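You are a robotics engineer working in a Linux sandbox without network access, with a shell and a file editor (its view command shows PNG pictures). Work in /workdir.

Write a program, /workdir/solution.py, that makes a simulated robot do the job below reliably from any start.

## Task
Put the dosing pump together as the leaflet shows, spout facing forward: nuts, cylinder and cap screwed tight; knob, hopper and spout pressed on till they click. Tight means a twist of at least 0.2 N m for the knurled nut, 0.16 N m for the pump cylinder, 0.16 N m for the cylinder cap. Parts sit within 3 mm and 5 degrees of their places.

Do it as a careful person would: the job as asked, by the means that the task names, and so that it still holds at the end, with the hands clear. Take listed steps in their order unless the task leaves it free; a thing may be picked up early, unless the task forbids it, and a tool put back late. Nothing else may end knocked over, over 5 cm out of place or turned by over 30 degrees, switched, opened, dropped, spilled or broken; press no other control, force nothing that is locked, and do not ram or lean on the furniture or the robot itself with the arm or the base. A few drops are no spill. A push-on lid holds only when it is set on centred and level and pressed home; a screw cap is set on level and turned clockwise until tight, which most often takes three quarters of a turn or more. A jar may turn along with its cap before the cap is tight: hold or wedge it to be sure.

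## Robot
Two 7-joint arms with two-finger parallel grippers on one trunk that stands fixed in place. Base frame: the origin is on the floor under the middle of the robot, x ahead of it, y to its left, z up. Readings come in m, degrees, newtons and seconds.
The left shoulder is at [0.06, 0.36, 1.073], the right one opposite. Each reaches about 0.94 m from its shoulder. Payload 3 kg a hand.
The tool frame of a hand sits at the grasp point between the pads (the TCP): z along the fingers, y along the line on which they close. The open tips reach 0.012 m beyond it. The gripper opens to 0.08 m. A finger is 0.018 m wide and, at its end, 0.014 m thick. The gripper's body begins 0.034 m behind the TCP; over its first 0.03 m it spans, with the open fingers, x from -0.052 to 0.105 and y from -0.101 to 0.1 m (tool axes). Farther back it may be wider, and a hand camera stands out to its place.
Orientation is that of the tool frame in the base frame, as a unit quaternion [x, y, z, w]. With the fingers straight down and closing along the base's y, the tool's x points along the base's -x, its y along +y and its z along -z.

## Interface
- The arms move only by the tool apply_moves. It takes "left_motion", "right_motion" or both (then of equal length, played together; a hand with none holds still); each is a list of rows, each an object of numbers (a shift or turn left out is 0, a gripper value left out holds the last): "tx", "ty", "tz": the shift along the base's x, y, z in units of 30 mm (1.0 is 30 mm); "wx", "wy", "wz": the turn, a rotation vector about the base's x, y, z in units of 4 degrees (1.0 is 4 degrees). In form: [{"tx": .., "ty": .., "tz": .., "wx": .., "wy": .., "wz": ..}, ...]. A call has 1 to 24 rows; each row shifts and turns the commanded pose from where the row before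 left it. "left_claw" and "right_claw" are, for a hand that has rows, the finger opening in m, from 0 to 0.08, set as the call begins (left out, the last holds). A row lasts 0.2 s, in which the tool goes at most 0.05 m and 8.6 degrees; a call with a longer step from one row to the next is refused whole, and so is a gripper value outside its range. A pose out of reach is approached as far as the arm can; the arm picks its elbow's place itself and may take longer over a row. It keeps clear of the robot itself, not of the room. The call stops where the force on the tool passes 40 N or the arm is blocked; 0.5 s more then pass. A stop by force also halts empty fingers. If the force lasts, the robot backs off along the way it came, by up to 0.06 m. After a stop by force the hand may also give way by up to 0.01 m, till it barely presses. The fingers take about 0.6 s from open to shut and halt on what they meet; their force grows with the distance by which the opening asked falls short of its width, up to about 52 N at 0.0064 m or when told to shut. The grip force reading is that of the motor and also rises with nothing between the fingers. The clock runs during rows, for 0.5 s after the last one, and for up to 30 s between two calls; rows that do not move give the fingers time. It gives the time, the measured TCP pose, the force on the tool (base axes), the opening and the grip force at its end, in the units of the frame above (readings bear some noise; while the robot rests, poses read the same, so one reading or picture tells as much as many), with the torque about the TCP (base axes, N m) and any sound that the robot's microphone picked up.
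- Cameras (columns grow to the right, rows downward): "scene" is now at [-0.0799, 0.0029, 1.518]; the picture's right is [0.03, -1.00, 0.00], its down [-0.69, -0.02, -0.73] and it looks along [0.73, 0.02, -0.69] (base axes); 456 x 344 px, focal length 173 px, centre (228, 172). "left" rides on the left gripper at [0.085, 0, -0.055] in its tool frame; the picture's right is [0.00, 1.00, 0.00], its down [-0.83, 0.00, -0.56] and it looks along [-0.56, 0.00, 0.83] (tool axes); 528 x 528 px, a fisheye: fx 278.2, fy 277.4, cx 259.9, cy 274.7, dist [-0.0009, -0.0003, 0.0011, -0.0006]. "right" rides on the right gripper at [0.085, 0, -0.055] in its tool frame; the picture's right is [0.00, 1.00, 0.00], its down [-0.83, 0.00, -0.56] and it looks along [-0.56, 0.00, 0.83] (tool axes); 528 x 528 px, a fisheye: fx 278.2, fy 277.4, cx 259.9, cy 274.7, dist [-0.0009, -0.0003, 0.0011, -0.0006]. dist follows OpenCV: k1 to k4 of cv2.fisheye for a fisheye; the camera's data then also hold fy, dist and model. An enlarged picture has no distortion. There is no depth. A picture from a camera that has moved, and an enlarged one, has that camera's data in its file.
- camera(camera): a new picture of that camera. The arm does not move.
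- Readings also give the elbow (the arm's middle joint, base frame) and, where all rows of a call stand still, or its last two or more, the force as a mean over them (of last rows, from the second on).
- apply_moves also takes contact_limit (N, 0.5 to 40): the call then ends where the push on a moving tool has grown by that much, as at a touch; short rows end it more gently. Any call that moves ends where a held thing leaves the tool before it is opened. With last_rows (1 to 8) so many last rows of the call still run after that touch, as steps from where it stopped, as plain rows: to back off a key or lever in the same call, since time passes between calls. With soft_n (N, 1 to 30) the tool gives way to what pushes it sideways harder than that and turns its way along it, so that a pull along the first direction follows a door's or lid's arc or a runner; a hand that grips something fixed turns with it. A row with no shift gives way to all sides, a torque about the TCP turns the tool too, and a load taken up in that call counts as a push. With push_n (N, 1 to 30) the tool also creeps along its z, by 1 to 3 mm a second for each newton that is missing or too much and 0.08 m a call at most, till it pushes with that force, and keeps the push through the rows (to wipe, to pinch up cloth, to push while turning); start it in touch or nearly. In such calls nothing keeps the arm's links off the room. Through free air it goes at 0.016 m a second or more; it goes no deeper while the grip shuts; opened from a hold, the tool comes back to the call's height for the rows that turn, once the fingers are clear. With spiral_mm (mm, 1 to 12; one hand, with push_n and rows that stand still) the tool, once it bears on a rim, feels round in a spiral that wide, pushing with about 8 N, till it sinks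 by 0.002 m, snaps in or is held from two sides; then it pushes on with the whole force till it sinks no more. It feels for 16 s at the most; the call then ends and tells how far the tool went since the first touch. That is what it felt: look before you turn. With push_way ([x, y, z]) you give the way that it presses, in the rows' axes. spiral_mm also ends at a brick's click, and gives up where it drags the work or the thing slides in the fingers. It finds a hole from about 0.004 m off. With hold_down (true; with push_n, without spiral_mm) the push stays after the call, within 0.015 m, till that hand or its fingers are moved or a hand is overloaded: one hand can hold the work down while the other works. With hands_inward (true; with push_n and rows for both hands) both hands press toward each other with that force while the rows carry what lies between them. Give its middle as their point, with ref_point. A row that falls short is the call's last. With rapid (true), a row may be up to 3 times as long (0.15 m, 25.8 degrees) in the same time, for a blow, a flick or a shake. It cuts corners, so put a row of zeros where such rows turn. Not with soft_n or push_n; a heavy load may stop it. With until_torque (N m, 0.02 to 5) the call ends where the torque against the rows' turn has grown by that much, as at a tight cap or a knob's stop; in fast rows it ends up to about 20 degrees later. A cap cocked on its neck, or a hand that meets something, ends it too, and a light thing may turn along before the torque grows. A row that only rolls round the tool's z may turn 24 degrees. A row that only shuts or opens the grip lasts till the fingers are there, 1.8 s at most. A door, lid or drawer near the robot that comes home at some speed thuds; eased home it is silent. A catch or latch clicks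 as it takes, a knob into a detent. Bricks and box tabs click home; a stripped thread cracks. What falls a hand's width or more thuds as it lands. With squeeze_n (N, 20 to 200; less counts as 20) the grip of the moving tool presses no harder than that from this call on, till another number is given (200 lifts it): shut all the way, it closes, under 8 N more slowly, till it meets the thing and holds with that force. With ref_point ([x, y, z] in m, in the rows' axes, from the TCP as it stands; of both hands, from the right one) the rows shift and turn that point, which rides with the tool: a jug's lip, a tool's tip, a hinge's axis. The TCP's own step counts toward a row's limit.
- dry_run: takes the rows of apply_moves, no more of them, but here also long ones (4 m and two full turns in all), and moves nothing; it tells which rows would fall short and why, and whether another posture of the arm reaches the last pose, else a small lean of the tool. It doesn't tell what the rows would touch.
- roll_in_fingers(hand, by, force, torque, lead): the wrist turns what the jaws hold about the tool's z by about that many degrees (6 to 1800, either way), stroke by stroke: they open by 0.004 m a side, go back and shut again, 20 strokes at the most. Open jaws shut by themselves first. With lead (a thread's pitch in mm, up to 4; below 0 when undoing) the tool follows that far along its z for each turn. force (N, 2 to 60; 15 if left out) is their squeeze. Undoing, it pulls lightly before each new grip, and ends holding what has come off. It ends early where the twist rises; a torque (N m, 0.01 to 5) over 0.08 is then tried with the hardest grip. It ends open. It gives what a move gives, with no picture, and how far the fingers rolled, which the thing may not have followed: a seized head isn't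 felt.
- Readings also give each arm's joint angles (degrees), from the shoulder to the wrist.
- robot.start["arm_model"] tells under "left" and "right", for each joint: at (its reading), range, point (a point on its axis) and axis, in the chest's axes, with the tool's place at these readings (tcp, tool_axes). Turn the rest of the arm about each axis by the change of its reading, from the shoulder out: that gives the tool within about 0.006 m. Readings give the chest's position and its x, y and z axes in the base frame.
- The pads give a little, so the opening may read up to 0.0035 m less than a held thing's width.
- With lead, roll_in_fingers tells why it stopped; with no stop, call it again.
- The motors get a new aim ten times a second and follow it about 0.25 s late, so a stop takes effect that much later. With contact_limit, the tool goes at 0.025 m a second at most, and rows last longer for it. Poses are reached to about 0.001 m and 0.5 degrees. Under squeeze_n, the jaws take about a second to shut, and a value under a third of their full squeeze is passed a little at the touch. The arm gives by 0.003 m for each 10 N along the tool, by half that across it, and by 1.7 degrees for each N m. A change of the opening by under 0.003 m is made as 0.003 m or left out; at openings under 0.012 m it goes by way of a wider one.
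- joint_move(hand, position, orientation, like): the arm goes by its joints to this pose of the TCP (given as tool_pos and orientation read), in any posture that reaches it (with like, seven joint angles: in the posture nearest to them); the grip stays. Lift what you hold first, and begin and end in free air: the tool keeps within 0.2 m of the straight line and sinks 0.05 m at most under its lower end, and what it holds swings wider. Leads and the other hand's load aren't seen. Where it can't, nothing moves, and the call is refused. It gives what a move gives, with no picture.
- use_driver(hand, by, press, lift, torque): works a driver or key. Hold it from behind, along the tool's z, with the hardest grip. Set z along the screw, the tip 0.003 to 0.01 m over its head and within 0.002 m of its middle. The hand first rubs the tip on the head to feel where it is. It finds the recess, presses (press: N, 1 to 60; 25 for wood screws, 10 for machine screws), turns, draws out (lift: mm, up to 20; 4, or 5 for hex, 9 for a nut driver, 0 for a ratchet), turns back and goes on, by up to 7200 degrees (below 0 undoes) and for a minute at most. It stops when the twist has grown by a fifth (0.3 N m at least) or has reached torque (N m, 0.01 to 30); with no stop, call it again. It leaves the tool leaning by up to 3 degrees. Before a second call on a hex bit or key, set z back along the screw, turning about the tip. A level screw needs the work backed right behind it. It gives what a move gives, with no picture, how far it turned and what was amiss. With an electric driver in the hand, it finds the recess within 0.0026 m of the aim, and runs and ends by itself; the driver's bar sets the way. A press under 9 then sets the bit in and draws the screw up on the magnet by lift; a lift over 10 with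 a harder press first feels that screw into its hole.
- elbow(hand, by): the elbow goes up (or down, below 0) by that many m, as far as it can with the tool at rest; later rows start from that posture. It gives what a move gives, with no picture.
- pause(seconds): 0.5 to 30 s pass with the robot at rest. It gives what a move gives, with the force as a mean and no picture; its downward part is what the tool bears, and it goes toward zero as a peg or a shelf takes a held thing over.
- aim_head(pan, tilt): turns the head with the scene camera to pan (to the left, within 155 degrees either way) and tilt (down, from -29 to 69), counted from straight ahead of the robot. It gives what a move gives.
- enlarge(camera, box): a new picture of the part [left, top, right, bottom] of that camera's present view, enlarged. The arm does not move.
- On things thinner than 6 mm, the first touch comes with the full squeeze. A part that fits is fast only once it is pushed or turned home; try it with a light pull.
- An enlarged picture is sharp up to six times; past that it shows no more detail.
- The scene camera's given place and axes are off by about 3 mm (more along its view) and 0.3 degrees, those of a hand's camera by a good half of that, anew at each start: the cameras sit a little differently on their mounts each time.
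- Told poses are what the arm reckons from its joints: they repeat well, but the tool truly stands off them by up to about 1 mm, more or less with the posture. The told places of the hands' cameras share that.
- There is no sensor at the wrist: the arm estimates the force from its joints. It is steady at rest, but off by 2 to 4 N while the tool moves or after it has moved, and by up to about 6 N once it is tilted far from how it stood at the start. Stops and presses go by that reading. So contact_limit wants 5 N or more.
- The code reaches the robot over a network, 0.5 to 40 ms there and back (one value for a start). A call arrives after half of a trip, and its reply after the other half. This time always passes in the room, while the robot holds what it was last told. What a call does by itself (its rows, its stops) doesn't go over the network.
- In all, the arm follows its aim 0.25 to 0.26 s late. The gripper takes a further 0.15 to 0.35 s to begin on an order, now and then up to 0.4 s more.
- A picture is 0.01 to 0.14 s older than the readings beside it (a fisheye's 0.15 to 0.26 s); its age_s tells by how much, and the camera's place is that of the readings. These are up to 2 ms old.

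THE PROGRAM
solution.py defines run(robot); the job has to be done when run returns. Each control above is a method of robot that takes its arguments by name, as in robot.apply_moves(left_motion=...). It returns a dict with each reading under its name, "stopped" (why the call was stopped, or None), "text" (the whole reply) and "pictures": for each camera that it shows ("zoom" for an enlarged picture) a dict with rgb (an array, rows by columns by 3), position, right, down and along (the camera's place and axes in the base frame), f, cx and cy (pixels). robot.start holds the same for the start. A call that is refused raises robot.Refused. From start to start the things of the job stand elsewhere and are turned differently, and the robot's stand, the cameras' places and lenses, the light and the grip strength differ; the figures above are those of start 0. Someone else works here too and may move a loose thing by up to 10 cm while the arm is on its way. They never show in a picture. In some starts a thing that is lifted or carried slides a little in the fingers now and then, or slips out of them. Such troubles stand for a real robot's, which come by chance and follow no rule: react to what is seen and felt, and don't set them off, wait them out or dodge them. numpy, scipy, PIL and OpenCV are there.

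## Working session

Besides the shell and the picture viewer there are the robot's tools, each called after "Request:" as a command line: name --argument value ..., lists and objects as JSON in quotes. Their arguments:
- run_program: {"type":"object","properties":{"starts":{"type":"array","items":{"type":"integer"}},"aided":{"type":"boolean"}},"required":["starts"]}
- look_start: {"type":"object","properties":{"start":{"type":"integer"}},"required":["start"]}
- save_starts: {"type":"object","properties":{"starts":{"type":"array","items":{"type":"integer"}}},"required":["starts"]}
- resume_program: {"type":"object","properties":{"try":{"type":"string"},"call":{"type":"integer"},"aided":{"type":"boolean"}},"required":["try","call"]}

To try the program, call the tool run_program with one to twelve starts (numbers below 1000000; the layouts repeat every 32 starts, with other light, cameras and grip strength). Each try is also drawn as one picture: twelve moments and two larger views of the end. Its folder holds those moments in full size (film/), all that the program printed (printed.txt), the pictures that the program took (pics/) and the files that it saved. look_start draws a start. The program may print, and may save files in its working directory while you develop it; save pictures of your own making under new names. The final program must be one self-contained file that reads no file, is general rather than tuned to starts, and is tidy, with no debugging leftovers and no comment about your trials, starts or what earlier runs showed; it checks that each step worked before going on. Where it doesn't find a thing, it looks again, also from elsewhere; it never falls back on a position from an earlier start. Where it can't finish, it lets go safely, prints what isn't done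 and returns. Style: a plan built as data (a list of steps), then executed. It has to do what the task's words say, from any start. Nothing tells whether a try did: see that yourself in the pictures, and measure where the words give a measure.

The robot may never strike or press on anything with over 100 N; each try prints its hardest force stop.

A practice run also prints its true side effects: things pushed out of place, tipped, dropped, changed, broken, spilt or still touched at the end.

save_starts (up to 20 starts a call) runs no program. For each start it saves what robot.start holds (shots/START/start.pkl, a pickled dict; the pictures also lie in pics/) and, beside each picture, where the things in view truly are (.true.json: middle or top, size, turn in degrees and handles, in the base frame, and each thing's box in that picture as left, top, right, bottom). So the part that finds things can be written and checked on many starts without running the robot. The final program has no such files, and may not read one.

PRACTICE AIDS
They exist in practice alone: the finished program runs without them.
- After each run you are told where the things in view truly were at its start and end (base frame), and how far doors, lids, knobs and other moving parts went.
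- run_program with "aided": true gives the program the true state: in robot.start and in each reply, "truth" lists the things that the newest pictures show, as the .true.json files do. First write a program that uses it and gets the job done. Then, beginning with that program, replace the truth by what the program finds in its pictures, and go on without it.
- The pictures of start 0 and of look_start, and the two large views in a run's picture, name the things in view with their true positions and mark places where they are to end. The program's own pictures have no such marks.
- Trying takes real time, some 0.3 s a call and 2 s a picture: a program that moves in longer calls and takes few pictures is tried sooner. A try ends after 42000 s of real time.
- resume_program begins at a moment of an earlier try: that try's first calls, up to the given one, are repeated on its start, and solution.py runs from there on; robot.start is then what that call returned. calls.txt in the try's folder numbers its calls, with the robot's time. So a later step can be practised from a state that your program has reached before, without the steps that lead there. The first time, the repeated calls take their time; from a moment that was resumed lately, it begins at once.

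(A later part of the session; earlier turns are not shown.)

Request:
run_program --starts '[68,69,70,71,72,73,74,75,76,77,78,79]'

```text
start 68: the program ran to its end; ended at 824 s after 435 calls; force stops 0; side effects: none; picture: runs/049_start68/film.png
truly, at the start (base frame, m): pump stand middle [0.818, 0.115, 0.78], turned 100.0 degrees; valve block middle [0.739, 0.522, 0.76], turned 1.0 degrees; pump gasket middle [0.741, 0.441, 0.758], turned 1.0 degrees; valve cover middle [0.743, 0.36, 0.755], turned 1.0 degrees; valve seat middle [0.728, -0.126, 0.757], turned -90.0 degrees; valve ball middle [0.662, -0.127, 0.753], turned -90.0 degrees; valve seat middle [0.729, -0.202, 0.757], turned -90.0 degrees; valve ball middle [0.663, -0.203, 0.753], turned -90.0 degrees; pump piston middle [0.861, -0.201, 0.795], turned -90.0 degrees; knurled nut middle [0.664, -0.279, 0.754], turned -90.0 degrees; knurled nut middle [0.73, -0.278, 0.754], turned -90.0 degrees; pump cylinder middle [0.86, -0.125, 0.783], turned -90.0 degrees; cylinder cap middle [0.794, -0.126, 0.753], turned -90.0 degrees; piston knob middle [0.795, -0.202, 0.756], turned -90.0 degrees; pump hopper middle [0.862, -0.277, 0.791], turned -90.0 degrees; pump spout middle [0.791, -0.293, 0.767], turned 0.0 degrees
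truly, at the end (base frame, m): pump stand middle [0.647, 0.011, 0.78], turned -179.0 degrees; valve block middle [0.647, 0.011, 0.769], turned 1.0 degrees; pump gasket middle [0.647, 0.012, 0.785], turned 1.0 degrees; valve cover middle [0.647, 0.011, 0.797], turned -179.0 degrees; valve seat middle [0.592, 0.01, 0.778], turned -74.0 degrees; valve ball middle [0.593, 0.011, 0.78], turned -73.0 degrees; valve seat middle [0.702, 0.012, 0.778], turned -74.0 degrees; pump piston middle [0.647, 0.011, 0.862], turned -74.0 degrees; knurled nut middle [0.554, 0.009, 0.816], turned -83.0 degrees; pump cylinder middle [0.647, 0.011, 0.835], turned -72.0 degrees; cylinder cap middle [0.647, 0.011, 0.872], turned -73.0 degrees; piston knob middle [0.647, 0.011, 0.915], turned -73.0 degrees; pump hopper middle [0.702, 0.012, 0.843], turned 2.0 degrees; pump spout middle [0.592, 0.03, 0.819], turned -179.0 degrees; yellow t-shirt middle [0.71, -0.586, 0.775], its own corners (two of the hem, then the upper outer ends) [[0.705, -0.667, 0.742], [0.687, -0.591, 0.741], [0.808, -0.57, 0.741], [0.637, -0.647, 0.743]], the middle of its top edge [0.763, -0.494, 0.742], 17% lying open; first dosing pump tray middle [0.741, 0.441, 0.748], turned -89.0 degrees
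Done: finding the parts
Done: bringing the stand within reach
Setback in setting the block in: stopped in row 4 (left hand): the held thing left the tool; the commanded pose is now the measured one
Done: setting the block in
Done: setting the seat in on the IN side
Done: setting the seat in on the OUT side
Done: setting the ball in on the IN side
Done: setting the ball in on the OUT side
Done: setting the gasket in
Done: setting the cover in
Done: setting the nut in on the IN side, screwing it tight
Done: setting the nut in on the OUT side, screwing it tight
Done: setting the cylinder in, screwing it tight
Done: setting the piston in
Done: setting the cap in, screwing it tight
Done: setting the knob in, pressing it on
Done: setting the hopper in on the IN side, pressing it on
Done: setting the spout in on the OUT side, turning it to face forward, pressing it on

start 69: the program ran to its end; ended at 472 s after 228 calls; force stops 0; side effects: none; picture: runs/049_start69/film.png
truly, at the start (base frame, m): pump stand middle [0.81, 0.02, 0.78], turned 95.0 degrees; valve block middle [0.729, 0.372, 0.76], turned 2.0 degrees; pump gasket middle [0.732, 0.291, 0.758], turned 2.0 degrees; valve cover middle [0.734, 0.21, 0.755], turned 2.0 degrees; valve seat middle [0.717, -0.185, 0.757], turned -99.0 degrees; valve ball middle [0.652, -0.175, 0.753], turned -99.0 degrees; valve seat middle [0.705, -0.26, 0.757], turned -99.0 degrees; valve ball middle [0.64, -0.25, 0.753], turned -99.0 degrees; pump piston middle [0.835, -0.281, 0.795], turned -99.0 degrees; knurled nut middle [0.628, -0.325, 0.754], turned -99.0 degrees; knurled nut middle [0.693, -0.335, 0.754], turned -99.0 degrees; pump cylinder middle [0.847, -0.206, 0.783], turned -99.0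 degrees; cylinder cap middle [0.782, -0.196, 0.753], turned -99.0 degrees; piston knob middle [0.77, -0.271, 0.756], turned -99.0 degrees; pump hopper middle [0.823, -0.356, 0.791], turned -99.0 degrees; pump spout middle [0.751, -0.359, 0.767], turned -9.0 degrees
truly, at the end (base frame, m): pump stand middle [0.687, 0.005, 0.78], turned 145.0 degrees; valve block middle [0.688, 0.005, 0.769], turned -35.0 degrees; pump gasket middle [0.687, 0.006, 0.785], turned -35.0 degrees; valve cover middle [0.688, 0.005, 0.797], turned 145.0 degrees; valve seat middle [0.642, 0.037, 0.778], turned -73.0 degrees; valve ball middle [0.642, 0.036, 0.78], turned -88.0 degrees; valve seat middle [0.733, -0.025, 0.778], turned -89.0 degrees; valve ball middle [0.732, -0.026, 0.78], turned -87.0 degrees; pump piston middle [0.835, -0.281, 0.795], turned -99.0 degrees; knurled nut middle [0.763, -0.048, 0.816], turned -96.0 degrees; knurled nut middle [0.693, -0.335, 0.754], turned -99.0 degrees; pump cylinder middle [0.847, -0.206, 0.783], turned -99.0 degrees; cylinder cap middle [0.782, -0.196, 0.753], turned -99.0 degrees; piston knob middle [0.77, -0.271, 0.756], turned -99.0 degrees; pump hopper middle [0.823, -0.356, 0.791], turned -99.0 degrees; pump spout middle [0.751, -0.359, 0.767], turned -9.0 degrees
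Done: finding the parts
Done: bringing the stand within reach
Done: setting the block in
Done: setting the seat in on the IN side
Done: setting the seat in on the OUT side
Done: setting the ball in on the IN side
Done: setting the ball in on the OUT side
Done: setting the gasket in
Done: setting the cover in
Setback in setting the nut in on the IN side, screwing it tight: the arm fell short
Setback in setting the nut in on the IN side, screwing it tight: the arm fell short
Setback in setting the nut in on the IN side, screwing it tight: the arm fell short
Setback in setting the nut in on the IN side, screwing it tight: the arm fell short
Setback in setting the nut in on the IN side, screwing it tight: the arm fell short
Setback in setting the nut in on the IN side, screwing it tight: the arm fell short
Setback in setting the nut in on the IN side, screwing it tight: the arm fell short
Setback in setting the nut in on the IN side, screwing it tight: the arm fell short
Setback in setting the nut in on the IN side, screwing it tight: the arm fell short
Setback in setting the nut in on the IN side, screwing it tight: the arm fell short
Not done: setting the nut in on the IN side, screwing it tight
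Not done: setting the nut in on the OUT side, screwing it tight
Not done: setting the cylinder in, screwing it tight
Not done: setting the piston in
Not done: setting the cap in, screwing it tight
Not done: setting the knob in, pressing it on
Not done: setting the hopper in on the IN side, pressing it on
Not done: setting the spout in on the OUT side, turning it to face forward, pressing it on
Not done: taking the hands away (the arm fell short)

start 70: the program ran to its end; ended at 780 s after 423 calls; force stops 0; side effects: none; picture: runs/049_start70/film.png
truly, at the start (base frame, m): pump stand middle [0.781, 0.16, 0.78], turned 173.0 degrees; valve block middle [0.716, 0.478, 0.76], turned -4.0 degrees; pump gasket middle [0.71, 0.397, 0.758], turned -4.0 degrees; valve cover middle [0.704, 0.316, 0.755], turned -4.0 degrees; valve seat middle [0.676, -0.122, 0.757], turned -88.0 degrees; valve ball middle [0.61, -0.124, 0.753], turned -88.0 degrees; valve seat middle [0.679, -0.198, 0.757], turned -88.0 degrees; valve ball middle [0.613, -0.2, 0.753], turned -88.0 degrees; pump piston middle [0.811, -0.194, 0.795], turned -88.0 degrees; knurled nut middle [0.615, -0.276, 0.754], turned -88.0 degrees; knurled nut middle [0.681, -0.274, 0.754], turned -88.0 degrees; pump cylinder middle [0.808, -0.118, 0.783], turned -88.0 degrees; cylinder cap middle [0.742, -0.12, 0.753], turned -88.0 degrees; piston knob middle [0.745, -0.196, 0.756], turned -88.0 degrees; pump hopper middle [0.813, -0.27, 0.791], turned -88.0 degrees; pump spout middle [0.743, -0.287, 0.767], turned 2.0 degrees
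truly, at the end (base frame, m): pump stand middle [0.651, 0.016, 0.78], turned 174.0 degrees; valve block middle [0.651, 0.016, 0.769], turned -6.0 degrees; pump gasket middle [0.652, 0.016, 0.785], turned -6.0 degrees; valve cover middle [0.651, 0.016, 0.797], turned 174.0 degrees; valve seat middle [0.706, 0.01, 0.778], turned -78.0 degrees; valve ball middle [0.597, 0.022, 0.78], turned -79.0 degrees; valve seat middle [0.596, 0.022, 0.778], turned -63.0 degrees; valve ball middle [0.706, 0.01, 0.78], turned -80.0 degrees; pump piston middle [0.651, 0.016, 0.862], turned -68.0 degrees; knurled nut middle [0.743, 0.006, 0.816], turned -88.0 degrees; knurled nut middle [0.558, 0.025, 0.816], turned -93.0 degrees; pump cylinder middle [0.651, 0.016, 0.835], turned -80.0 degrees; cylinder cap middle [0.651, 0.016, 0.872], turned -74.0 degrees; piston knob middle [0.651, 0.016, 0.915], turned -64.0 degrees; pump hopper middle [0.706, 0.01, 0.843], turned -64.0 degrees; pump spout middle [0.599, 0.042, 0.819], turned 173.0 degrees
Done: finding the parts
Done: bringing the stand within reach
Done: setting the block in
Done: setting the seat in on the IN side
Done: setting the seat in on the OUT side
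Done: setting the ball in on the IN side
Done: setting the ball in on the OUT side
Done: setting the gasket in
Done: setting the cover in
Done: setting the nut in on the IN side, screwing it tight
Done: setting the nut in on the OUT side, screwing it tight
Done: setting the cylinder in, screwing it tight
Done: setting the piston in
Done: setting the cap in, screwing it tight
Done: setting the knob in, pressing it on
Done: setting the hopper in on the IN side, pressing it on
Done: setting the spout in on the OUT side, turning it to face forward, pressing it on

start 71: the program ran to its end; ended at 775 s after 398 calls; force stops 0; side effects: none; picture: runs/049_start71/film.png
truly, at the start (base frame, m): pump stand middle [0.723, 0.093, 0.78], turned -15.0 degrees; valve block middle [0.677, 0.555, 0.76], turned 0.0 degrees; pump gasket middle [0.676, 0.474, 0.758], turned 0.0 degrees; valve cover middle [0.676, 0.393, 0.755], turned 0.0 degrees; valve seat middle [0.686, -0.105, 0.757], turned -87.0 degrees; valve ball middle [0.62, -0.109, 0.753], turned -87.0 degrees; valve seat middle [0.691, -0.181, 0.757], turned -87.0 degrees; valve ball middle [0.625, -0.185, 0.753], turned -87.0 degrees; pump piston middle [0.822, -0.174, 0.795], turned -87.0 degrees; knurled nut middle [0.629, -0.261, 0.754], turned -87.0 degrees; knurled nut middle [0.695, -0.257, 0.754], turned -87.0 degrees; pump cylinder middle [0.818, -0.098, 0.783], turned -87.0 degrees; cylinder cap middle [0.752, -0.102, 0.753], turned -87.0 degrees; piston knob middle [0.757, -0.177, 0.756], turned -87.0 degrees; pump hopper middle [0.827, -0.25, 0.791], turned -87.0 degrees; pump spout middle [0.757, -0.268, 0.767], turned 3.0 degrees
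truly, at the end (base frame, m): pump stand middle [0.665, 0.101, 0.78], turned -49.0 degrees; valve block middle [0.666, 0.1, 0.769], turned -49.0 degrees; pump gasket middle [0.665, 0.1, 0.785], turned -49.0 degrees; valve cover middle [0.665, 0.101, 0.797], turned -49.0 degrees; valve seat middle [0.629, 0.141, 0.778], turned -73.0 degrees; valve ball middle [0.629, 0.141, 0.78], turned -75.0 degrees; valve seat middle [0.701, 0.059, 0.778], turned -72.0 degrees; valve ball middle [0.702, 0.059, 0.78], turned -71.0 degrees; pump piston middle [0.665, 0.101, 0.862], turned -63.0 degrees; knurled nut middle [0.603, 0.17, 0.816], turned -58.0 degrees; knurled nut middle [0.726, 0.031, 0.816], turned -74.0 degrees; pump cylinder middle [0.665, 0.101, 0.835], turned -74.0 degrees; cylinder cap middle [0.665, 0.101, 0.872], turned -78.0 degrees; piston knob middle [0.665, 0.101, 0.915], turned -60.0 degrees; pump hopper middle [0.629, 0.142, 0.843], turned -46.0 degrees; pump spout middle [0.685, 0.047, 0.819], turned -51.0 degrees
Done: finding the parts
Done: bringing the stand within reach
Done: setting the block in
Done: setting the seat in on the IN side
Done: setting the seat in on the OUT side
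Done: setting the ball in on the IN side
Done: setting the ball in on the OUT side
Done: setting the gasket in
Done: setting the cover in
Done: setting the nut in on the IN side, screwing it tight
Done: setting the nut in on the OUT side, screwing it tight
Done: setting the cylinder in, screwing it tight
Done: setting the piston in
Done: setting the cap in, screwing it tight
Done: setting the knob in, pressing it on
Done: setting the hopper in on the IN side, pressing it on
Done: setting the spout in on the OUT side, turning it to face forward, pressing it on

start 72: the program ran to its end; ended at 973 s after 481 calls; force stops 0; side effects: pump spout is still touched; picture: runs/049_start72/film.png
truly, at the start (base frame, m): pump stand middle [0.795, 0.14, 0.78], turned 74.0 degrees; valve block middle [0.804, 0.542, 0.76], turned -25.0 degrees; pump gasket middle [0.77, 0.468, 0.758], turned -25.0 degrees; valve cover middle [0.737, 0.394, 0.755], turned -25.0 degrees; valve seat middle [0.732, -0.063, 0.757], turned -87.0 degrees; valve ball middle [0.666, -0.067, 0.753], turned -87.0 degrees; valve seat middle [0.736, -0.139, 0.757], turned -87.0 degrees; valve ball middle [0.67, -0.142, 0.753], turned -87.0 degrees; pump piston middle [0.868, -0.133, 0.795], turned -87.0 degrees; knurled nut middle [0.674, -0.218, 0.754], turned -87.0 degrees; knurled nut middle [0.74, -0.215, 0.754], turned -87.0 degrees; pump cylinder middle [0.864, -0.057, 0.783], turned -87.0 degrees; cylinder cap middle [0.798, -0.06, 0.753], turned -87.0 degrees; piston knob middle [0.802, -0.136, 0.756], turned -87.0 degrees; pump hopper middle [0.872, -0.209, 0.791], turned -87.0 degrees; pump spout middle [0.801, -0.227, 0.767], turned 3.0 degrees
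truly, at the end (base frame, m): pump stand middle [0.685, 0.121, 0.78], turned 127.0 degrees; valve block middle [0.685, 0.121, 0.769], turned -53.0 degrees; pump gasket middle [0.685, 0.122, 0.785], turned -53.0 degrees; valve cover middle [0.685, 0.12, 0.797], turned 127.0 degrees; valve seat middle [0.653, 0.165, 0.778], turned -65.0 degrees; valve ball middle [0.653, 0.165, 0.78], turned -63.0 degrees; valve seat middle [0.719, 0.077, 0.778], turned -81.0 degrees; valve ball middle [0.719, 0.076, 0.78], turned -80.0 degrees; pump piston middle [0.686, 0.121, 0.862], turned -69.0 degrees; knurled nut middle [0.629, 0.195, 0.816], turned -75.0 degrees; knurled nut middle [0.74, 0.046, 0.816], turned -92.0 degrees; pump cylinder middle [0.685, 0.12, 0.835], turned -65.0 degrees; cylinder cap middle [0.685, 0.12, 0.872], turned -67.0 degrees; piston knob middle [0.686, 0.121, 0.915], turned -65.0 degrees; pump hopper middle [0.718, 0.076, 0.843], turned -65.0 degrees; pump spout middle [0.596, -0.005, 1.252], turned -113.0 degrees
Done: finding the parts
Done: bringing the stand within reach
Done: setting the block in
Done: setting the seat in on the IN side
Done: setting the seat in on the OUT side
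Done: setting the ball in on the IN side
Done: setting the ball in on the OUT side
Done: setting the gasket in
Done: setting the cover in
Done: setting the nut in on the IN side, screwing it tight
Done: setting the nut in on the OUT side, screwing it tight
Done: setting the cylinder in, screwing it tight
Done: setting the piston in
Done: setting the cap in, screwing it tight
Done: setting the knob in, pressing it on
Done: setting the hopper in on the IN side, pressing it on
Setback in setting the spout in on the OUT side, turning it to face forward, pressing it on: the arm fell short
Setback in setting the spout in on the OUT side, turning it to face forward, pressing it on: the arm fell short
Setback in setting the spout in on the OUT side, turning it to face forward, pressing it on: the arm fell short
Setback in setting the spout in on the OUT side, turning it to face forward, pressing it on: the arm fell short
Setback in setting the spout in on the OUT side, turning it to face forward, pressing it on: the arm fell short
Setback in setting the spout in on the OUT side, turning it to face forward, pressing it on: the arm fell short
Setback in setting the spout in on the OUT side, turning it to face forward, pressing it on: the arm fell short
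Setback in setting the spout in on the OUT side, turning it to face forward, pressing it on: the arm fell short
Setback in setting the spout in on the OUT side, turning it to face forward, pressing it on: the arm fell short
Setback in setting the spout in on the OUT side, turning it to face forward, pressing it on: the arm fell short
Not done: setting the spout in on the OUT side, turning it to face forward, pressing it on
Not done: taking the hands away (the arm fell short)

start 73: the program ran to its end; ended at 763 s after 412 calls; force stops 0; side effects: none; picture: runs/049_start73/film.png
truly, at the start (base frame, m): pump stand middle [0.768, 0.026, 0.78], turned -6.0 degrees; valve block middle [0.684, 0.417, 0.76], turned 26.0 degrees; pump gasket middle [0.72, 0.345, 0.758], turned 26.0 degrees; valve cover middle [0.756, 0.272, 0.755], turned 26.0 degrees; valve seat middle [0.698, -0.208, 0.757], turned -84.0 degrees; valve ball middle [0.633, -0.215, 0.753], turned -84.0 degrees; valve seat middle [0.707, -0.283, 0.757], turned -84.0 degrees; valve ball middle [0.641, -0.291, 0.753], turned -84.0 degrees; pump piston middle [0.838, -0.269, 0.795], turned -84.0 degrees; knurled nut middle [0.65, -0.366, 0.754], turned -84.0 degrees; knurled nut middle [0.715, -0.359, 0.754], turned -84.0 degrees; pump cylinder middle [0.83, -0.193, 0.783], turned -84.0 degrees; cylinder cap middle [0.764, -0.201, 0.753], turned -84.0 degrees; piston knob middle [0.773, -0.276, 0.756], turned -84.0 degrees; pump hopper middle [0.847, -0.344, 0.791], turned -84.0 degrees; pump spout middle [0.778, -0.367, 0.767], turned 6.0 degrees
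truly, at the end (base frame, m): pump stand middle [0.659, -0.028, 0.78], turned 14.0 degrees; valve block middle [0.658, -0.027, 0.769], turned 14.0 degrees; pump gasket middle [0.659, -0.027, 0.785], turned 14.0 degrees; valve cover middle [0.659, -0.027, 0.797], turned 14.0 degrees; valve seat middle [0.712, -0.014, 0.778], turned -70.0 degrees; valve ball middle [0.606, -0.04, 0.78], turned -69.0 degrees; valve seat middle [0.605, -0.041, 0.778], turned -54.0 degrees; valve ball middle [0.712, -0.013, 0.78], turned -71.0 degrees; pump piston middle [0.659, -0.027, 0.862], turned -54.0 degrees; knurled nut middle [0.568, -0.05, 0.816], turned -72.0 degrees; knurled nut middle [0.749, -0.005, 0.816], turned -77.0 degrees; pump cylinder middle [0.659, -0.027, 0.835], turned -70.0 degrees; cylinder cap middle [0.659, -0.027, 0.872], turned -70.0 degrees; piston knob middle [0.659, -0.027, 0.915], turned -53.0 degrees; pump hopper middle [0.605, -0.041, 0.843], turned -54.0 degrees; pump spout middle [0.716, -0.034, 0.819], turned 12.0 degrees
Done: finding the parts
Done: bringing the stand within reach
Done: setting the block in
Done: setting the seat in on the IN side
Done: setting the seat in on the OUT side
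Done: setting the ball in on the IN side
Done: setting the ball in on the OUT side
Done: setting the gasket in
Setback in setting the cover in: stopped in row 3 (left hand): the held thing left the tool; the commanded pose is now the measured one
Done: setting the cover in
Done: setting the nut in on the IN side, screwing it tight
Done: setting the nut in on the OUT side, screwing it tight
Done: setting the cylinder in, screwing it tight
Done: setting the piston in
Done: setting the cap in, screwing it tight
Done: setting the knob in, pressing it on
Done: setting the hopper in on the IN side, pressing it on
Done: setting the spout in on the OUT side, turning it to face forward, pressing it on

start 74: the program ran to its end; ended at 952 s after 421 calls; force stops 1, the hardest at 41 N; side effects: none; picture: runs/049_start74/film.png
truly, at the start (base frame, m): pump stand middle [0.801, 0.004, 0.78], turned 78.0 degrees; valve block middle [0.768, 0.39, 0.76], turned -2.0 degrees; pump gasket middle [0.765, 0.309, 0.758], turned -2.0 degrees; valve cover middle [0.762, 0.228, 0.755], turned -2.0 degrees; valve seat middle [0.721, -0.212, 0.757], turned -98.0 degrees; valve ball middle [0.656, -0.204, 0.753], turned -98.0 degrees; valve seat middle [0.711, -0.288, 0.757], turned -98.0 degrees; valve ball middle [0.646, -0.279, 0.753], turned -98.0 degrees; pump piston middle [0.842, -0.305, 0.795], turned -98.0 degrees; knurled nut middle [0.636, -0.354, 0.754], turned -98.0 degrees; knurled nut middle [0.701, -0.363, 0.754], turned -98.0 degrees; pump cylinder middle [0.852, -0.23, 0.783], turned -98.0 degrees; cylinder cap middle [0.787, -0.221, 0.753], turned -98.0 degrees; piston knob middle [0.777, -0.296, 0.756], turned -98.0 degrees; pump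 hopper middle [0.832, -0.38, 0.791], turned -98.0 degrees; pump spout middle [0.76, -0.386, 0.767], turned -8.0 degrees
truly, at the end (base frame, m): pump stand middle [0.658, -0.028, 0.78], turned 38.0 degrees; valve block middle [0.658, -0.028, 0.769], turned 38.0 degrees; pump gasket middle [0.658, -0.028, 0.785], turned 38.0 degrees; valve cover middle [0.658, -0.028, 0.797], turned 38.0 degrees; valve seat middle [0.701, 0.006, 0.778], turned -76.0 degrees; valve ball middle [0.701, 0.007, 0.78], turned -90.0 degrees; valve seat middle [0.615, -0.061, 0.778], turned -78.0 degrees; valve ball middle [0.615, -0.062, 0.78], turned -74.0 degrees; pump piston middle [0.658, -0.028, 0.862], turned -73.0 degrees; knurled nut middle [0.585, -0.086, 0.816], turned -103.0 degrees; knurled nut middle [0.731, 0.029, 0.816], turned -96.0 degrees; pump cylinder middle [0.658, -0.028, 0.835], turned -76.0 degrees; cylinder cap middle [0.658, -0.028, 0.872], turned -74.0 degrees; piston knob middle [0.658, -0.028, 0.915], turned -74.0 degrees; pump hopper middle [0.615, -0.062, 0.843], turned -74.0 degrees; pump spout middle [0.714, -0.011, 0.819], turned 36.0 degrees
Done: finding the parts
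Done: bringing the stand within reach
Done: setting the block in
Done: setting the seat in on the IN side
Done: setting the seat in on the OUT side
Done: setting the ball in on the IN side
Done: setting the ball in on the OUT side
Done: setting the gasket in
Done: setting the cover in
Setback in setting the nut in on the IN side, screwing it tight: the nut is not where it was
Done: setting the nut in on the IN side, screwing it tight
Done: setting the nut in on the OUT side, screwing it tight
Done: setting the cylinder in, screwing it tight
Done: setting the piston in
Done: setting the cap in, screwing it tight
Done: setting the knob in, pressing it on
Done: setting the hopper in on the IN side, pressing it on
Done: setting the spout in on the OUT side, turning it to face forward, pressing it on

start 75: the program ran to its end; ended at 712 s after 391 calls; force stops 0; side effects: none; picture: runs/049_start75/film.png
truly, at the start (base frame, m): pump stand middle [0.697, 0.142, 0.78], turned -12.0 degrees; valve block middle [0.749, 0.492, 0.76], turned 3.0 degrees; pump gasket middle [0.753, 0.412, 0.758], turned 3.0 degrees; valve cover middle [0.757, 0.331, 0.755], turned 3.0 degrees; valve seat middle [0.723, -0.139, 0.757], turned -104.0 degrees; valve ball middle [0.659, -0.123, 0.753], turned -104.0 degrees; valve seat middle [0.705, -0.212, 0.757], turned -104.0 degrees; valve ball middle [0.641, -0.197, 0.753], turned -104.0 degrees; pump piston middle [0.833, -0.244, 0.795], turned -104.0 degrees; knurled nut middle [0.622, -0.27, 0.754], turned -104.0 degrees; knurled nut middle [0.686, -0.286, 0.754], turned -104.0 degrees; pump cylinder middle [0.851, -0.17, 0.783], turned -104.0 degrees; cylinder cap middle [0.787, -0.154, 0.753], turned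 -104.0 degrees; piston knob middle [0.769, -0.228, 0.756], turned -104.0 degrees; pump hopper middle [0.815, -0.318, 0.791], turned -104.0 degrees; pump spout middle [0.742, -0.315, 0.767], turned -14.0 degrees
truly, at the end (base frame, m): pump stand middle [0.66, 0.083, 0.78], turned -44.0 degrees; valve block middle [0.661, 0.083, 0.769], turned -44.0 degrees; pump gasket middle [0.66, 0.083, 0.785], turned -44.0 degrees; valve cover middle [0.66, 0.083, 0.797], turned -44.0 degrees; valve seat middle [0.7, 0.045, 0.778], turned -88.0 degrees; valve ball middle [0.7, 0.045, 0.78], turned -88.0 degrees; valve seat middle [0.621, 0.121, 0.778], turned -73.0 degrees; valve ball middle [0.622, 0.121, 0.78], turned -73.0 degrees; pump piston middle [0.66, 0.083, 0.862], turned -73.0 degrees; knurled nut middle [0.593, 0.147, 0.816], turned -96.0 degrees; knurled nut middle [0.727, 0.018, 0.816], turned -114.0 degrees; pump cylinder middle [0.66, 0.083, 0.835], turned -87.0 degrees; cylinder cap middle [0.66, 0.083, 0.872], turned -84.0 degrees; piston knob middle [0.66, 0.083, 0.915], turned -73.0 degrees; pump hopper middle [0.621, 0.121, 0.843], turned -74.0 degrees; pump spout middle [0.685, 0.031, 0.819], turned -47.0 degrees
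Done: finding the parts
Done: bringing the stand within reach
Done: setting the block in
Done: setting the seat in on the IN side
Done: setting the seat in on the OUT side
Done: setting the ball in on the IN side
Done: setting the ball in on the OUT side
Done: setting the gasket in
Done: setting the cover in
Done: setting the nut in on the IN side, screwing it tight
Done: setting the nut in on the OUT side, screwing it tight
Done: setting the cylinder in, screwing it tight
Done: setting the piston in
Done: setting the cap in, screwing it tight
Done: setting the knob in, pressing it on
Done: setting the hopper in on the IN side, pressing it on
Done: setting the spout in on the OUT side, turning it to face forward, pressing it on

start 76: the program ran to its end; ended at 784 s after 416 calls; force stops 0; side effects: none; picture: runs/049_start76/film.png
truly, at the start (base frame, m): pump stand middle [0.749, 0.144, 0.78], turned 62.0 degrees; valve block middle [0.724, 0.527, 0.76], turned 4.0 degrees; pump gasket middle [0.73, 0.446, 0.758], turned 4.0 degrees; valve cover middle [0.736, 0.365, 0.755], turned 4.0 degrees; valve seat middle [0.688, -0.086, 0.757], turned -88.0 degrees; valve ball middle [0.622, -0.088, 0.753], turned -88.0 degrees; valve seat middle [0.691, -0.162, 0.757], turned -88.0 degrees; valve ball middle [0.625, -0.164, 0.753], turned -88.0 degrees; pump piston middle [0.823, -0.158, 0.795], turned -88.0 degrees; knurled nut middle [0.627, -0.24, 0.754], turned -88.0 degrees; knurled nut middle [0.693, -0.238, 0.754], turned -88.0 degrees; pump cylinder middle [0.82, -0.082, 0.783], turned -88.0 degrees; cylinder cap middle [0.754, -0.084, 0.753], turned -88.0 degrees; piston knob middle [0.757, -0.16, 0.756], turned -88.0 degrees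; pump hopper middle [0.825, -0.234, 0.791], turned -88.0 degrees; pump spout middle [0.755, -0.251, 0.767], turned 2.0 degrees
truly, at the end (base frame, m): pump stand middle [0.649, 0.132, 0.78], turned 129.0 degrees; valve block middle [0.649, 0.133, 0.769], turned -52.0 degrees; pump gasket middle [0.649, 0.132, 0.785], turned -51.0 degrees; valve cover middle [0.649, 0.132, 0.797], turned 129.0 degrees; valve seat middle [0.683, 0.09, 0.778], turned -80.0 degrees; valve ball middle [0.615, 0.175, 0.78], turned -43.0 degrees; valve seat middle [0.615, 0.175, 0.778], turned -66.0 degrees; valve ball middle [0.684, 0.09, 0.78], turned -65.0 degrees; pump piston middle [0.649, 0.131, 0.862], turned -61.0 degrees; knurled nut middle [0.707, 0.059, 0.816], turned -89.0 degrees; knurled nut middle [0.591, 0.205, 0.816], turned -75.0 degrees; pump cylinder middle [0.649, 0.132, 0.835], turned -66.0 degrees; cylinder cap middle [0.649, 0.132, 0.872], turned -64.0 degrees; piston knob middle [0.649, 0.131, 0.915], turned -64.0 degrees; pump hopper middle [0.684, 0.089, 0.843], turned -64.0 degrees; pump spout middle [0.631, 0.187, 0.819], turned 129.0 degrees
Done: finding the parts
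Done: bringing the stand within reach
Done: setting the block in
Done: setting the seat in on the IN side
Done: setting the seat in on the OUT side
Done: setting the ball in on the IN side
Setback in setting the ball in on the OUT side: stopped in row 2 (left hand): the held thing left the tool; the commanded pose is now the measured one
Done: setting the ball in on the OUT side
Done: setting the gasket in
Done: setting the cover in
Done: setting the nut in on the IN side, screwing it tight
Done: setting the nut in on the OUT side, screwing it tight
Done: setting the cylinder in, screwing it tight
Setback in setting the piston in: stopped in row 3 (right hand): the held thing left the tool; the commanded pose is now the measured one
Done: setting the piston in
Done: setting the cap in, screwing it tight
Done: setting the knob in, pressing it on
Done: setting the hopper in on the IN side, pressing it on
Done: setting the spout in on the OUT side, turning it to face forward, pressing it on

start 77: the program ran to its end; ended at 810 s after 436 calls; force stops 1, the hardest at 40 N; side effects: none; picture: runs/049_start77/film.png
truly, at the start (base frame, m): pump stand middle [0.717, 0.01, 0.78], turned -22.0 degrees; valve block middle [0.79, 0.4, 0.76], turned -6.0 degrees; pump gasket middle [0.781, 0.319, 0.758], turned -6.0 degrees; valve cover middle [0.773, 0.239, 0.755], turned -6.0 degrees; valve seat middle [0.777, -0.223, 0.757], turned -108.0 degrees; valve ball middle [0.714, -0.202, 0.753], turned -108.0 degrees; valve seat middle [0.753, -0.295, 0.757], turned -108.0 degrees; valve ball middle [0.691, -0.274, 0.753], turned -108.0 degrees; pump piston middle [0.879, -0.336, 0.795], turned -108.0 degrees; knurled nut middle [0.667,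 -0.346, 0.754], turned -108.0 degrees; knurled nut middle [0.73, -0.367, 0.754], turned -108.0 degrees; pump cylinder middle [0.903, -0.264, 0.783], turned -108.0 degrees; cylinder cap middle [0.84, -0.243, 0.753], turned -108.0 degrees; piston knob middle [0.816, -0.315, 0.756], turned -108.0 degrees; pump hopper middle [0.855, -0.408, 0.791], turned -108.0 degrees; pump spout middle [0.783, -0.4, 0.767], turned -18.0 degrees
truly, at the end (base frame, m): pump stand middle [0.694, 0.052, 0.78], turned -52.0 degrees; valve block middle [0.694, 0.052, 0.769], turned -52.0 degrees; pump gasket middle [0.694, 0.052, 0.785], turned -52.0 degrees; valve cover middle [0.694, 0.052, 0.797], turned -52.0 degrees; valve seat middle [0.66, 0.095, 0.778], turned -86.0 degrees; valve ball middle [0.66, 0.095, 0.78], turned -85.0 degrees; valve seat middle [0.728, 0.009, 0.778], turned -85.0 degrees; valve ball middle [0.728, 0.009, 0.78], turned -85.0 degrees; pump piston middle [0.694, 0.052, 0.862], turned -67.0 degrees; knurled nut middle [0.636, 0.124, 0.816], turned -91.0 degrees; knurled nut middle [0.752, -0.021, 0.816], turned -109.0 degrees; pump cylinder middle [0.694, 0.052, 0.835], turned -85.0 degrees; cylinder cap middle [0.694, 0.052, 0.872], turned -85.0 degrees; piston knob middle [0.694, 0.052, 0.915], turned -62.0 degrees; pump hopper middle [0.66, 0.095, 0.843], turned -70.0 degrees; pump spout middle [0.712, -0.003, 0.819], turned -52.0 degrees
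Done: finding the parts
Done: bringing the stand within reach
Done: setting the block in
Done: setting the seat in on the IN side
Done: setting the seat in on the OUT side
Done: setting the ball in on the IN side
Done: setting the ball in on the OUT side
Done: setting the gasket in
Done: setting the cover in
Done: setting the nut in on the IN side, screwing it tight
Done: setting the nut in on the OUT side, screwing it tight
Done: setting the cylinder in, screwing it tight
Done: setting the piston in
Done: setting the cap in, screwing it tight
Setback in setting the knob in, pressing it on: the knob is not where it was
Done: setting the knob in, pressing it on
Done: setting the hopper in on the IN side, pressing it on
Done: setting the spout in on the OUT side, turning it to face forward, pressing it on

start 78: the program ran to its end; ended at 652 s after 259 calls; force stops 0; side effects: pump cover on the floor; picture: runs/049_start78/film.png
truly, at the start (base frame, m): pump stand middle [0.765, 0.162, 0.78], turned -173.0 degrees; valve block middle [0.748, 0.511, 0.76], turned -16.0 degrees; pump gasket middle [0.725, 0.433, 0.758], turned -16.0 degrees; valve cover middle [0.702, 0.355, 0.755], turned -16.0 degrees; valve seat middle [0.695, -0.139, 0.757], turned -80.0 degrees; valve ball middle [0.63, -0.151, 0.753], turned -80.0 degrees; valve seat middle [0.708, -0.214, 0.757], turned -80.0 degrees; valve ball middle [0.644, -0.226, 0.753], turned -80.0 degrees; pump piston middle [0.838, -0.19, 0.795], turned -80.0 degrees; knurled nut middle [0.657, -0.301, 0.754], turned -80.0 degrees; knurled nut middle [0.722, -0.289, 0.754], turned -80.0 degrees; pump cylinder middle [0.825, -0.115, 0.783], turned -80.0 degrees; cylinder cap middle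 [0.76, -0.127, 0.753], turned -80.0 degrees; piston knob middle [0.773, -0.202, 0.756], turned -80.0 degrees; pump hopper middle [0.852, -0.265, 0.791], turned -80.0 degrees; pump spout middle [0.785, -0.292, 0.767], turned 10.0 degrees
truly, at the end (base frame, m): pump stand middle [0.6, 0.12, 0.78], turned -83.0 degrees; valve block middle [0.601, 0.12, 0.769], turned -83.0 degrees; pump gasket middle [0.601, 0.12, 0.785], turned -83.0 degrees; valve cover middle [0.298, -0.021, 0.024], turned -114.0 degrees; valve seat middle [0.608, 0.065, 0.778], turned -56.0 degrees; valve ball middle [0.609, 0.065, 0.78], turned -52.0 degrees; valve seat middle [0.595, 0.175, 0.778], turned -39.0 degrees; valve ball middle [0.595, 0.175, 0.78], turned -42.0 degrees; pump piston middle [0.838, -0.19, 0.795], turned -80.0 degrees; knurled nut middle [0.657, -0.301, 0.754], turned -80.0 degrees; knurled nut middle [0.722, -0.289, 0.754], turned -80.0 degrees; pump cylinder middle [0.825, -0.115, 0.783], turned -80.0 degrees; cylinder cap middle [0.76, -0.127, 0.753], turned -80.0 degrees; piston knob middle [0.773, -0.202, 0.756], turned -80.0 degrees; pump hopper middle [0.852, -0.265, 0.791], turned -80.0 degrees; pump spout middle [0.785, -0.292, 0.767], turned 10.0 degrees
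Done: finding the parts
Done: bringing the stand within reach
Setback in setting the block in: stopped in row 4 (left hand): the held thing left the tool; the commanded pose is now the measured one
Done: setting the block in
Done: setting the seat in on the IN side
Done: setting the seat in on the OUT side
Done: setting the ball in on the IN side
Done: setting the ball in on the OUT side
Done: setting the gasket in
Setback in setting the cover in: stopped in row 12 (left hand): the held thing left the tool; the commanded pose is now the measured one
Giving up setting the cover in: a cover is nowhere to be seen
Not done: setting the cover in
Not done: setting the nut in on the IN side, screwing it tight
Not done: setting the nut in on the OUT side, screwing it tight
Not done: setting the cylinder in, screwing it tight
Not done: setting the piston in
Not done: setting the cap in, screwing it tight
Not done: setting the knob in, pressing it on
Not done: setting the hopper in on the IN side, pressing it on
Not done: setting the spout in on the OUT side, turning it to face forward, pressing it on

start 79: the program ran to its end; ended at 725 s after 397 calls; force stops 0; side effects: none; picture: runs/049_start79/film.png
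truly, at the start (base frame, m): pump stand middle [0.724, 0.072, 0.78], turned 154.0 degrees; valve block middle [0.762, 0.438, 0.76], turned -3.0 degrees; pump gasket middle [0.757, 0.357, 0.758], turned -3.0 degrees; valve cover middle [0.753, 0.276, 0.755], turned -3.0 degrees; valve seat middle [0.711, -0.212, 0.757], turned -94.0 degrees; valve ball middle [0.645, -0.208, 0.753], turned -94.0 degrees; valve seat middle [0.706, -0.288, 0.757], turned -94.0 degrees; valve ball middle [0.64, -0.284, 0.753], turned -94.0 degrees; pump piston middle [0.837, -0.297, 0.795], turned -94.0 degrees; knurled nut middle [0.635, -0.36, 0.754], turned -94.0 degrees; knurled nut middle [0.701, -0.364, 0.754], turned -94.0 degrees; pump cylinder middle [0.843, -0.221, 0.783], turned -94.0 degrees; cylinder cap middle [0.777, -0.217, 0.753], turned -94.0 degrees; piston knob middle [0.772, -0.293, 0.756], turned -94.0 degrees; pump hopper middle [0.832, -0.373, 0.791], turned -94.0 degrees; pump spout middle [0.76, -0.383, 0.767], turned -4.0 degrees
truly, at the end (base frame, m): pump stand middle [0.657, 0.015, 0.78], turned 166.0 degrees; valve block middle [0.657, 0.016, 0.769], turned -14.0 degrees; pump gasket middle [0.656, 0.016, 0.785], turned -14.0 degrees; valve cover middle [0.656, 0.016, 0.797], turned 166.0 degrees; valve seat middle [0.709, 0.002, 0.778], turned -74.0 degrees; valve ball middle [0.71, 0.002, 0.78], turned -77.0 degrees; valve seat middle [0.604, 0.028, 0.778], turned -62.0 degrees; valve ball middle [0.604, 0.029, 0.78], turned -62.0 degrees; pump piston middle [0.656, 0.016, 0.862], turned -64.0 degrees; knurled nut middle [0.747, -0.007, 0.816], turned -86.0 degrees; knurled nut middle [0.566, 0.037, 0.816], turned -88.0 degrees; pump cylinder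 middle [0.656, 0.016, 0.835], turned -79.0 degrees; cylinder cap middle [0.656, 0.016, 0.872], turned -80.0 degrees; piston knob middle [0.656, 0.016, 0.915], turned -63.0 degrees; pump hopper middle [0.709, 0.002, 0.843], turned -63.0 degrees; pump spout middle [0.608, 0.049, 0.819], turned 165.0 degrees
Done: finding the parts
Done: bringing the stand within reach
Done: setting the block in
Done: setting the seat in on the IN side
Done: setting the seat in on the OUT side
Done: setting the ball in on the IN side
Done: setting the ball in on the OUT side
Done: setting the gasket in
Done: setting the cover in
Done: setting the nut in on the IN side, screwing it tight
Done: setting the nut in on the OUT side, screwing it tight
Done: setting the cylinder in, screwing it tight
Done: setting the piston in
Done: setting the cap in, screwing it tight
Done: setting the knob in, pressing it on
Done: setting the hopper in on the IN side, pressing it on
Done: setting the spout in on the OUT side, turning it to face forward, pressing it on
```

```bash
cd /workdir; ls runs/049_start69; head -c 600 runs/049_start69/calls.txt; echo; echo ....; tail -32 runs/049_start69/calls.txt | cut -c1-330
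```

```text
calls.txt
film
film.png
pics
printed.txt
solution.py
1 2.8 s apply_moves
2 2.8 s camera
3 2.9 s enlarge
4 3.2 s camera
5 6.2 s enlarge
6 6.2 s enlarge
7 6.3 s enlarge
8 6.4 s enlarge
9 14.0 s apply_moves
10 16.7 s apply_moves
11 16.8 s camera
12 16.8 s enlarge
13 17.1 s camera
14 20.3 s camera
15 28.4 s apply_moves
16 28.4 s camera
17 35.3 s apply_moves
18 35.3 s enlarge
19 38.5 s apply_moves
20 39.9 s apply_moves
21 48.7 s apply_moves
22 49.6 s apply_moves
23 51.2 s apply_moves
24 52.1 s apply_moves
25 55.1 s apply_moves
26 55.1 s camera
27 64.0 s apply_moves
28 64.1 s enlarge
29 65.4 s apply_moves
30 67.1 s apply_moves
31 69.0 s apply_moves
32
....
197 445.6 s roll_in_fingers
198 446.8 s apply_moves
199 447.9 s apply_moves
200 448.7 s apply_moves
201 450.1 s apply_moves
202 450.9 s apply_moves
203 451.6 s apply_moves
204 452.5 s apply_moves
205 453.3 s apply_moves
206 454.0 s apply_moves
207 455.0 s apply_moves
208 455.7 s apply_moves
209 456.4 s apply_moves
210 457.4 s apply_moves
211 458.1 s apply_moves
212 458.9 s apply_moves
213 459.8 s apply_moves
214 460.6 s apply_moves
215 461.3 s apply_moves
216 462.2 s apply_moves
217 462.9 s apply_moves
218 463.7 s apply_moves
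219 464.6 s apply_moves
220 465.4 s apply_moves
221 466.1 s apply_moves
222 467.0 s apply_moves
223 467.8 s apply_moves
224 468.5 s apply_moves
225 469.4 s apply_moves
226 470.1 s apply_moves
227 470.9 s apply_moves
228 471.6 s apply_moves
```

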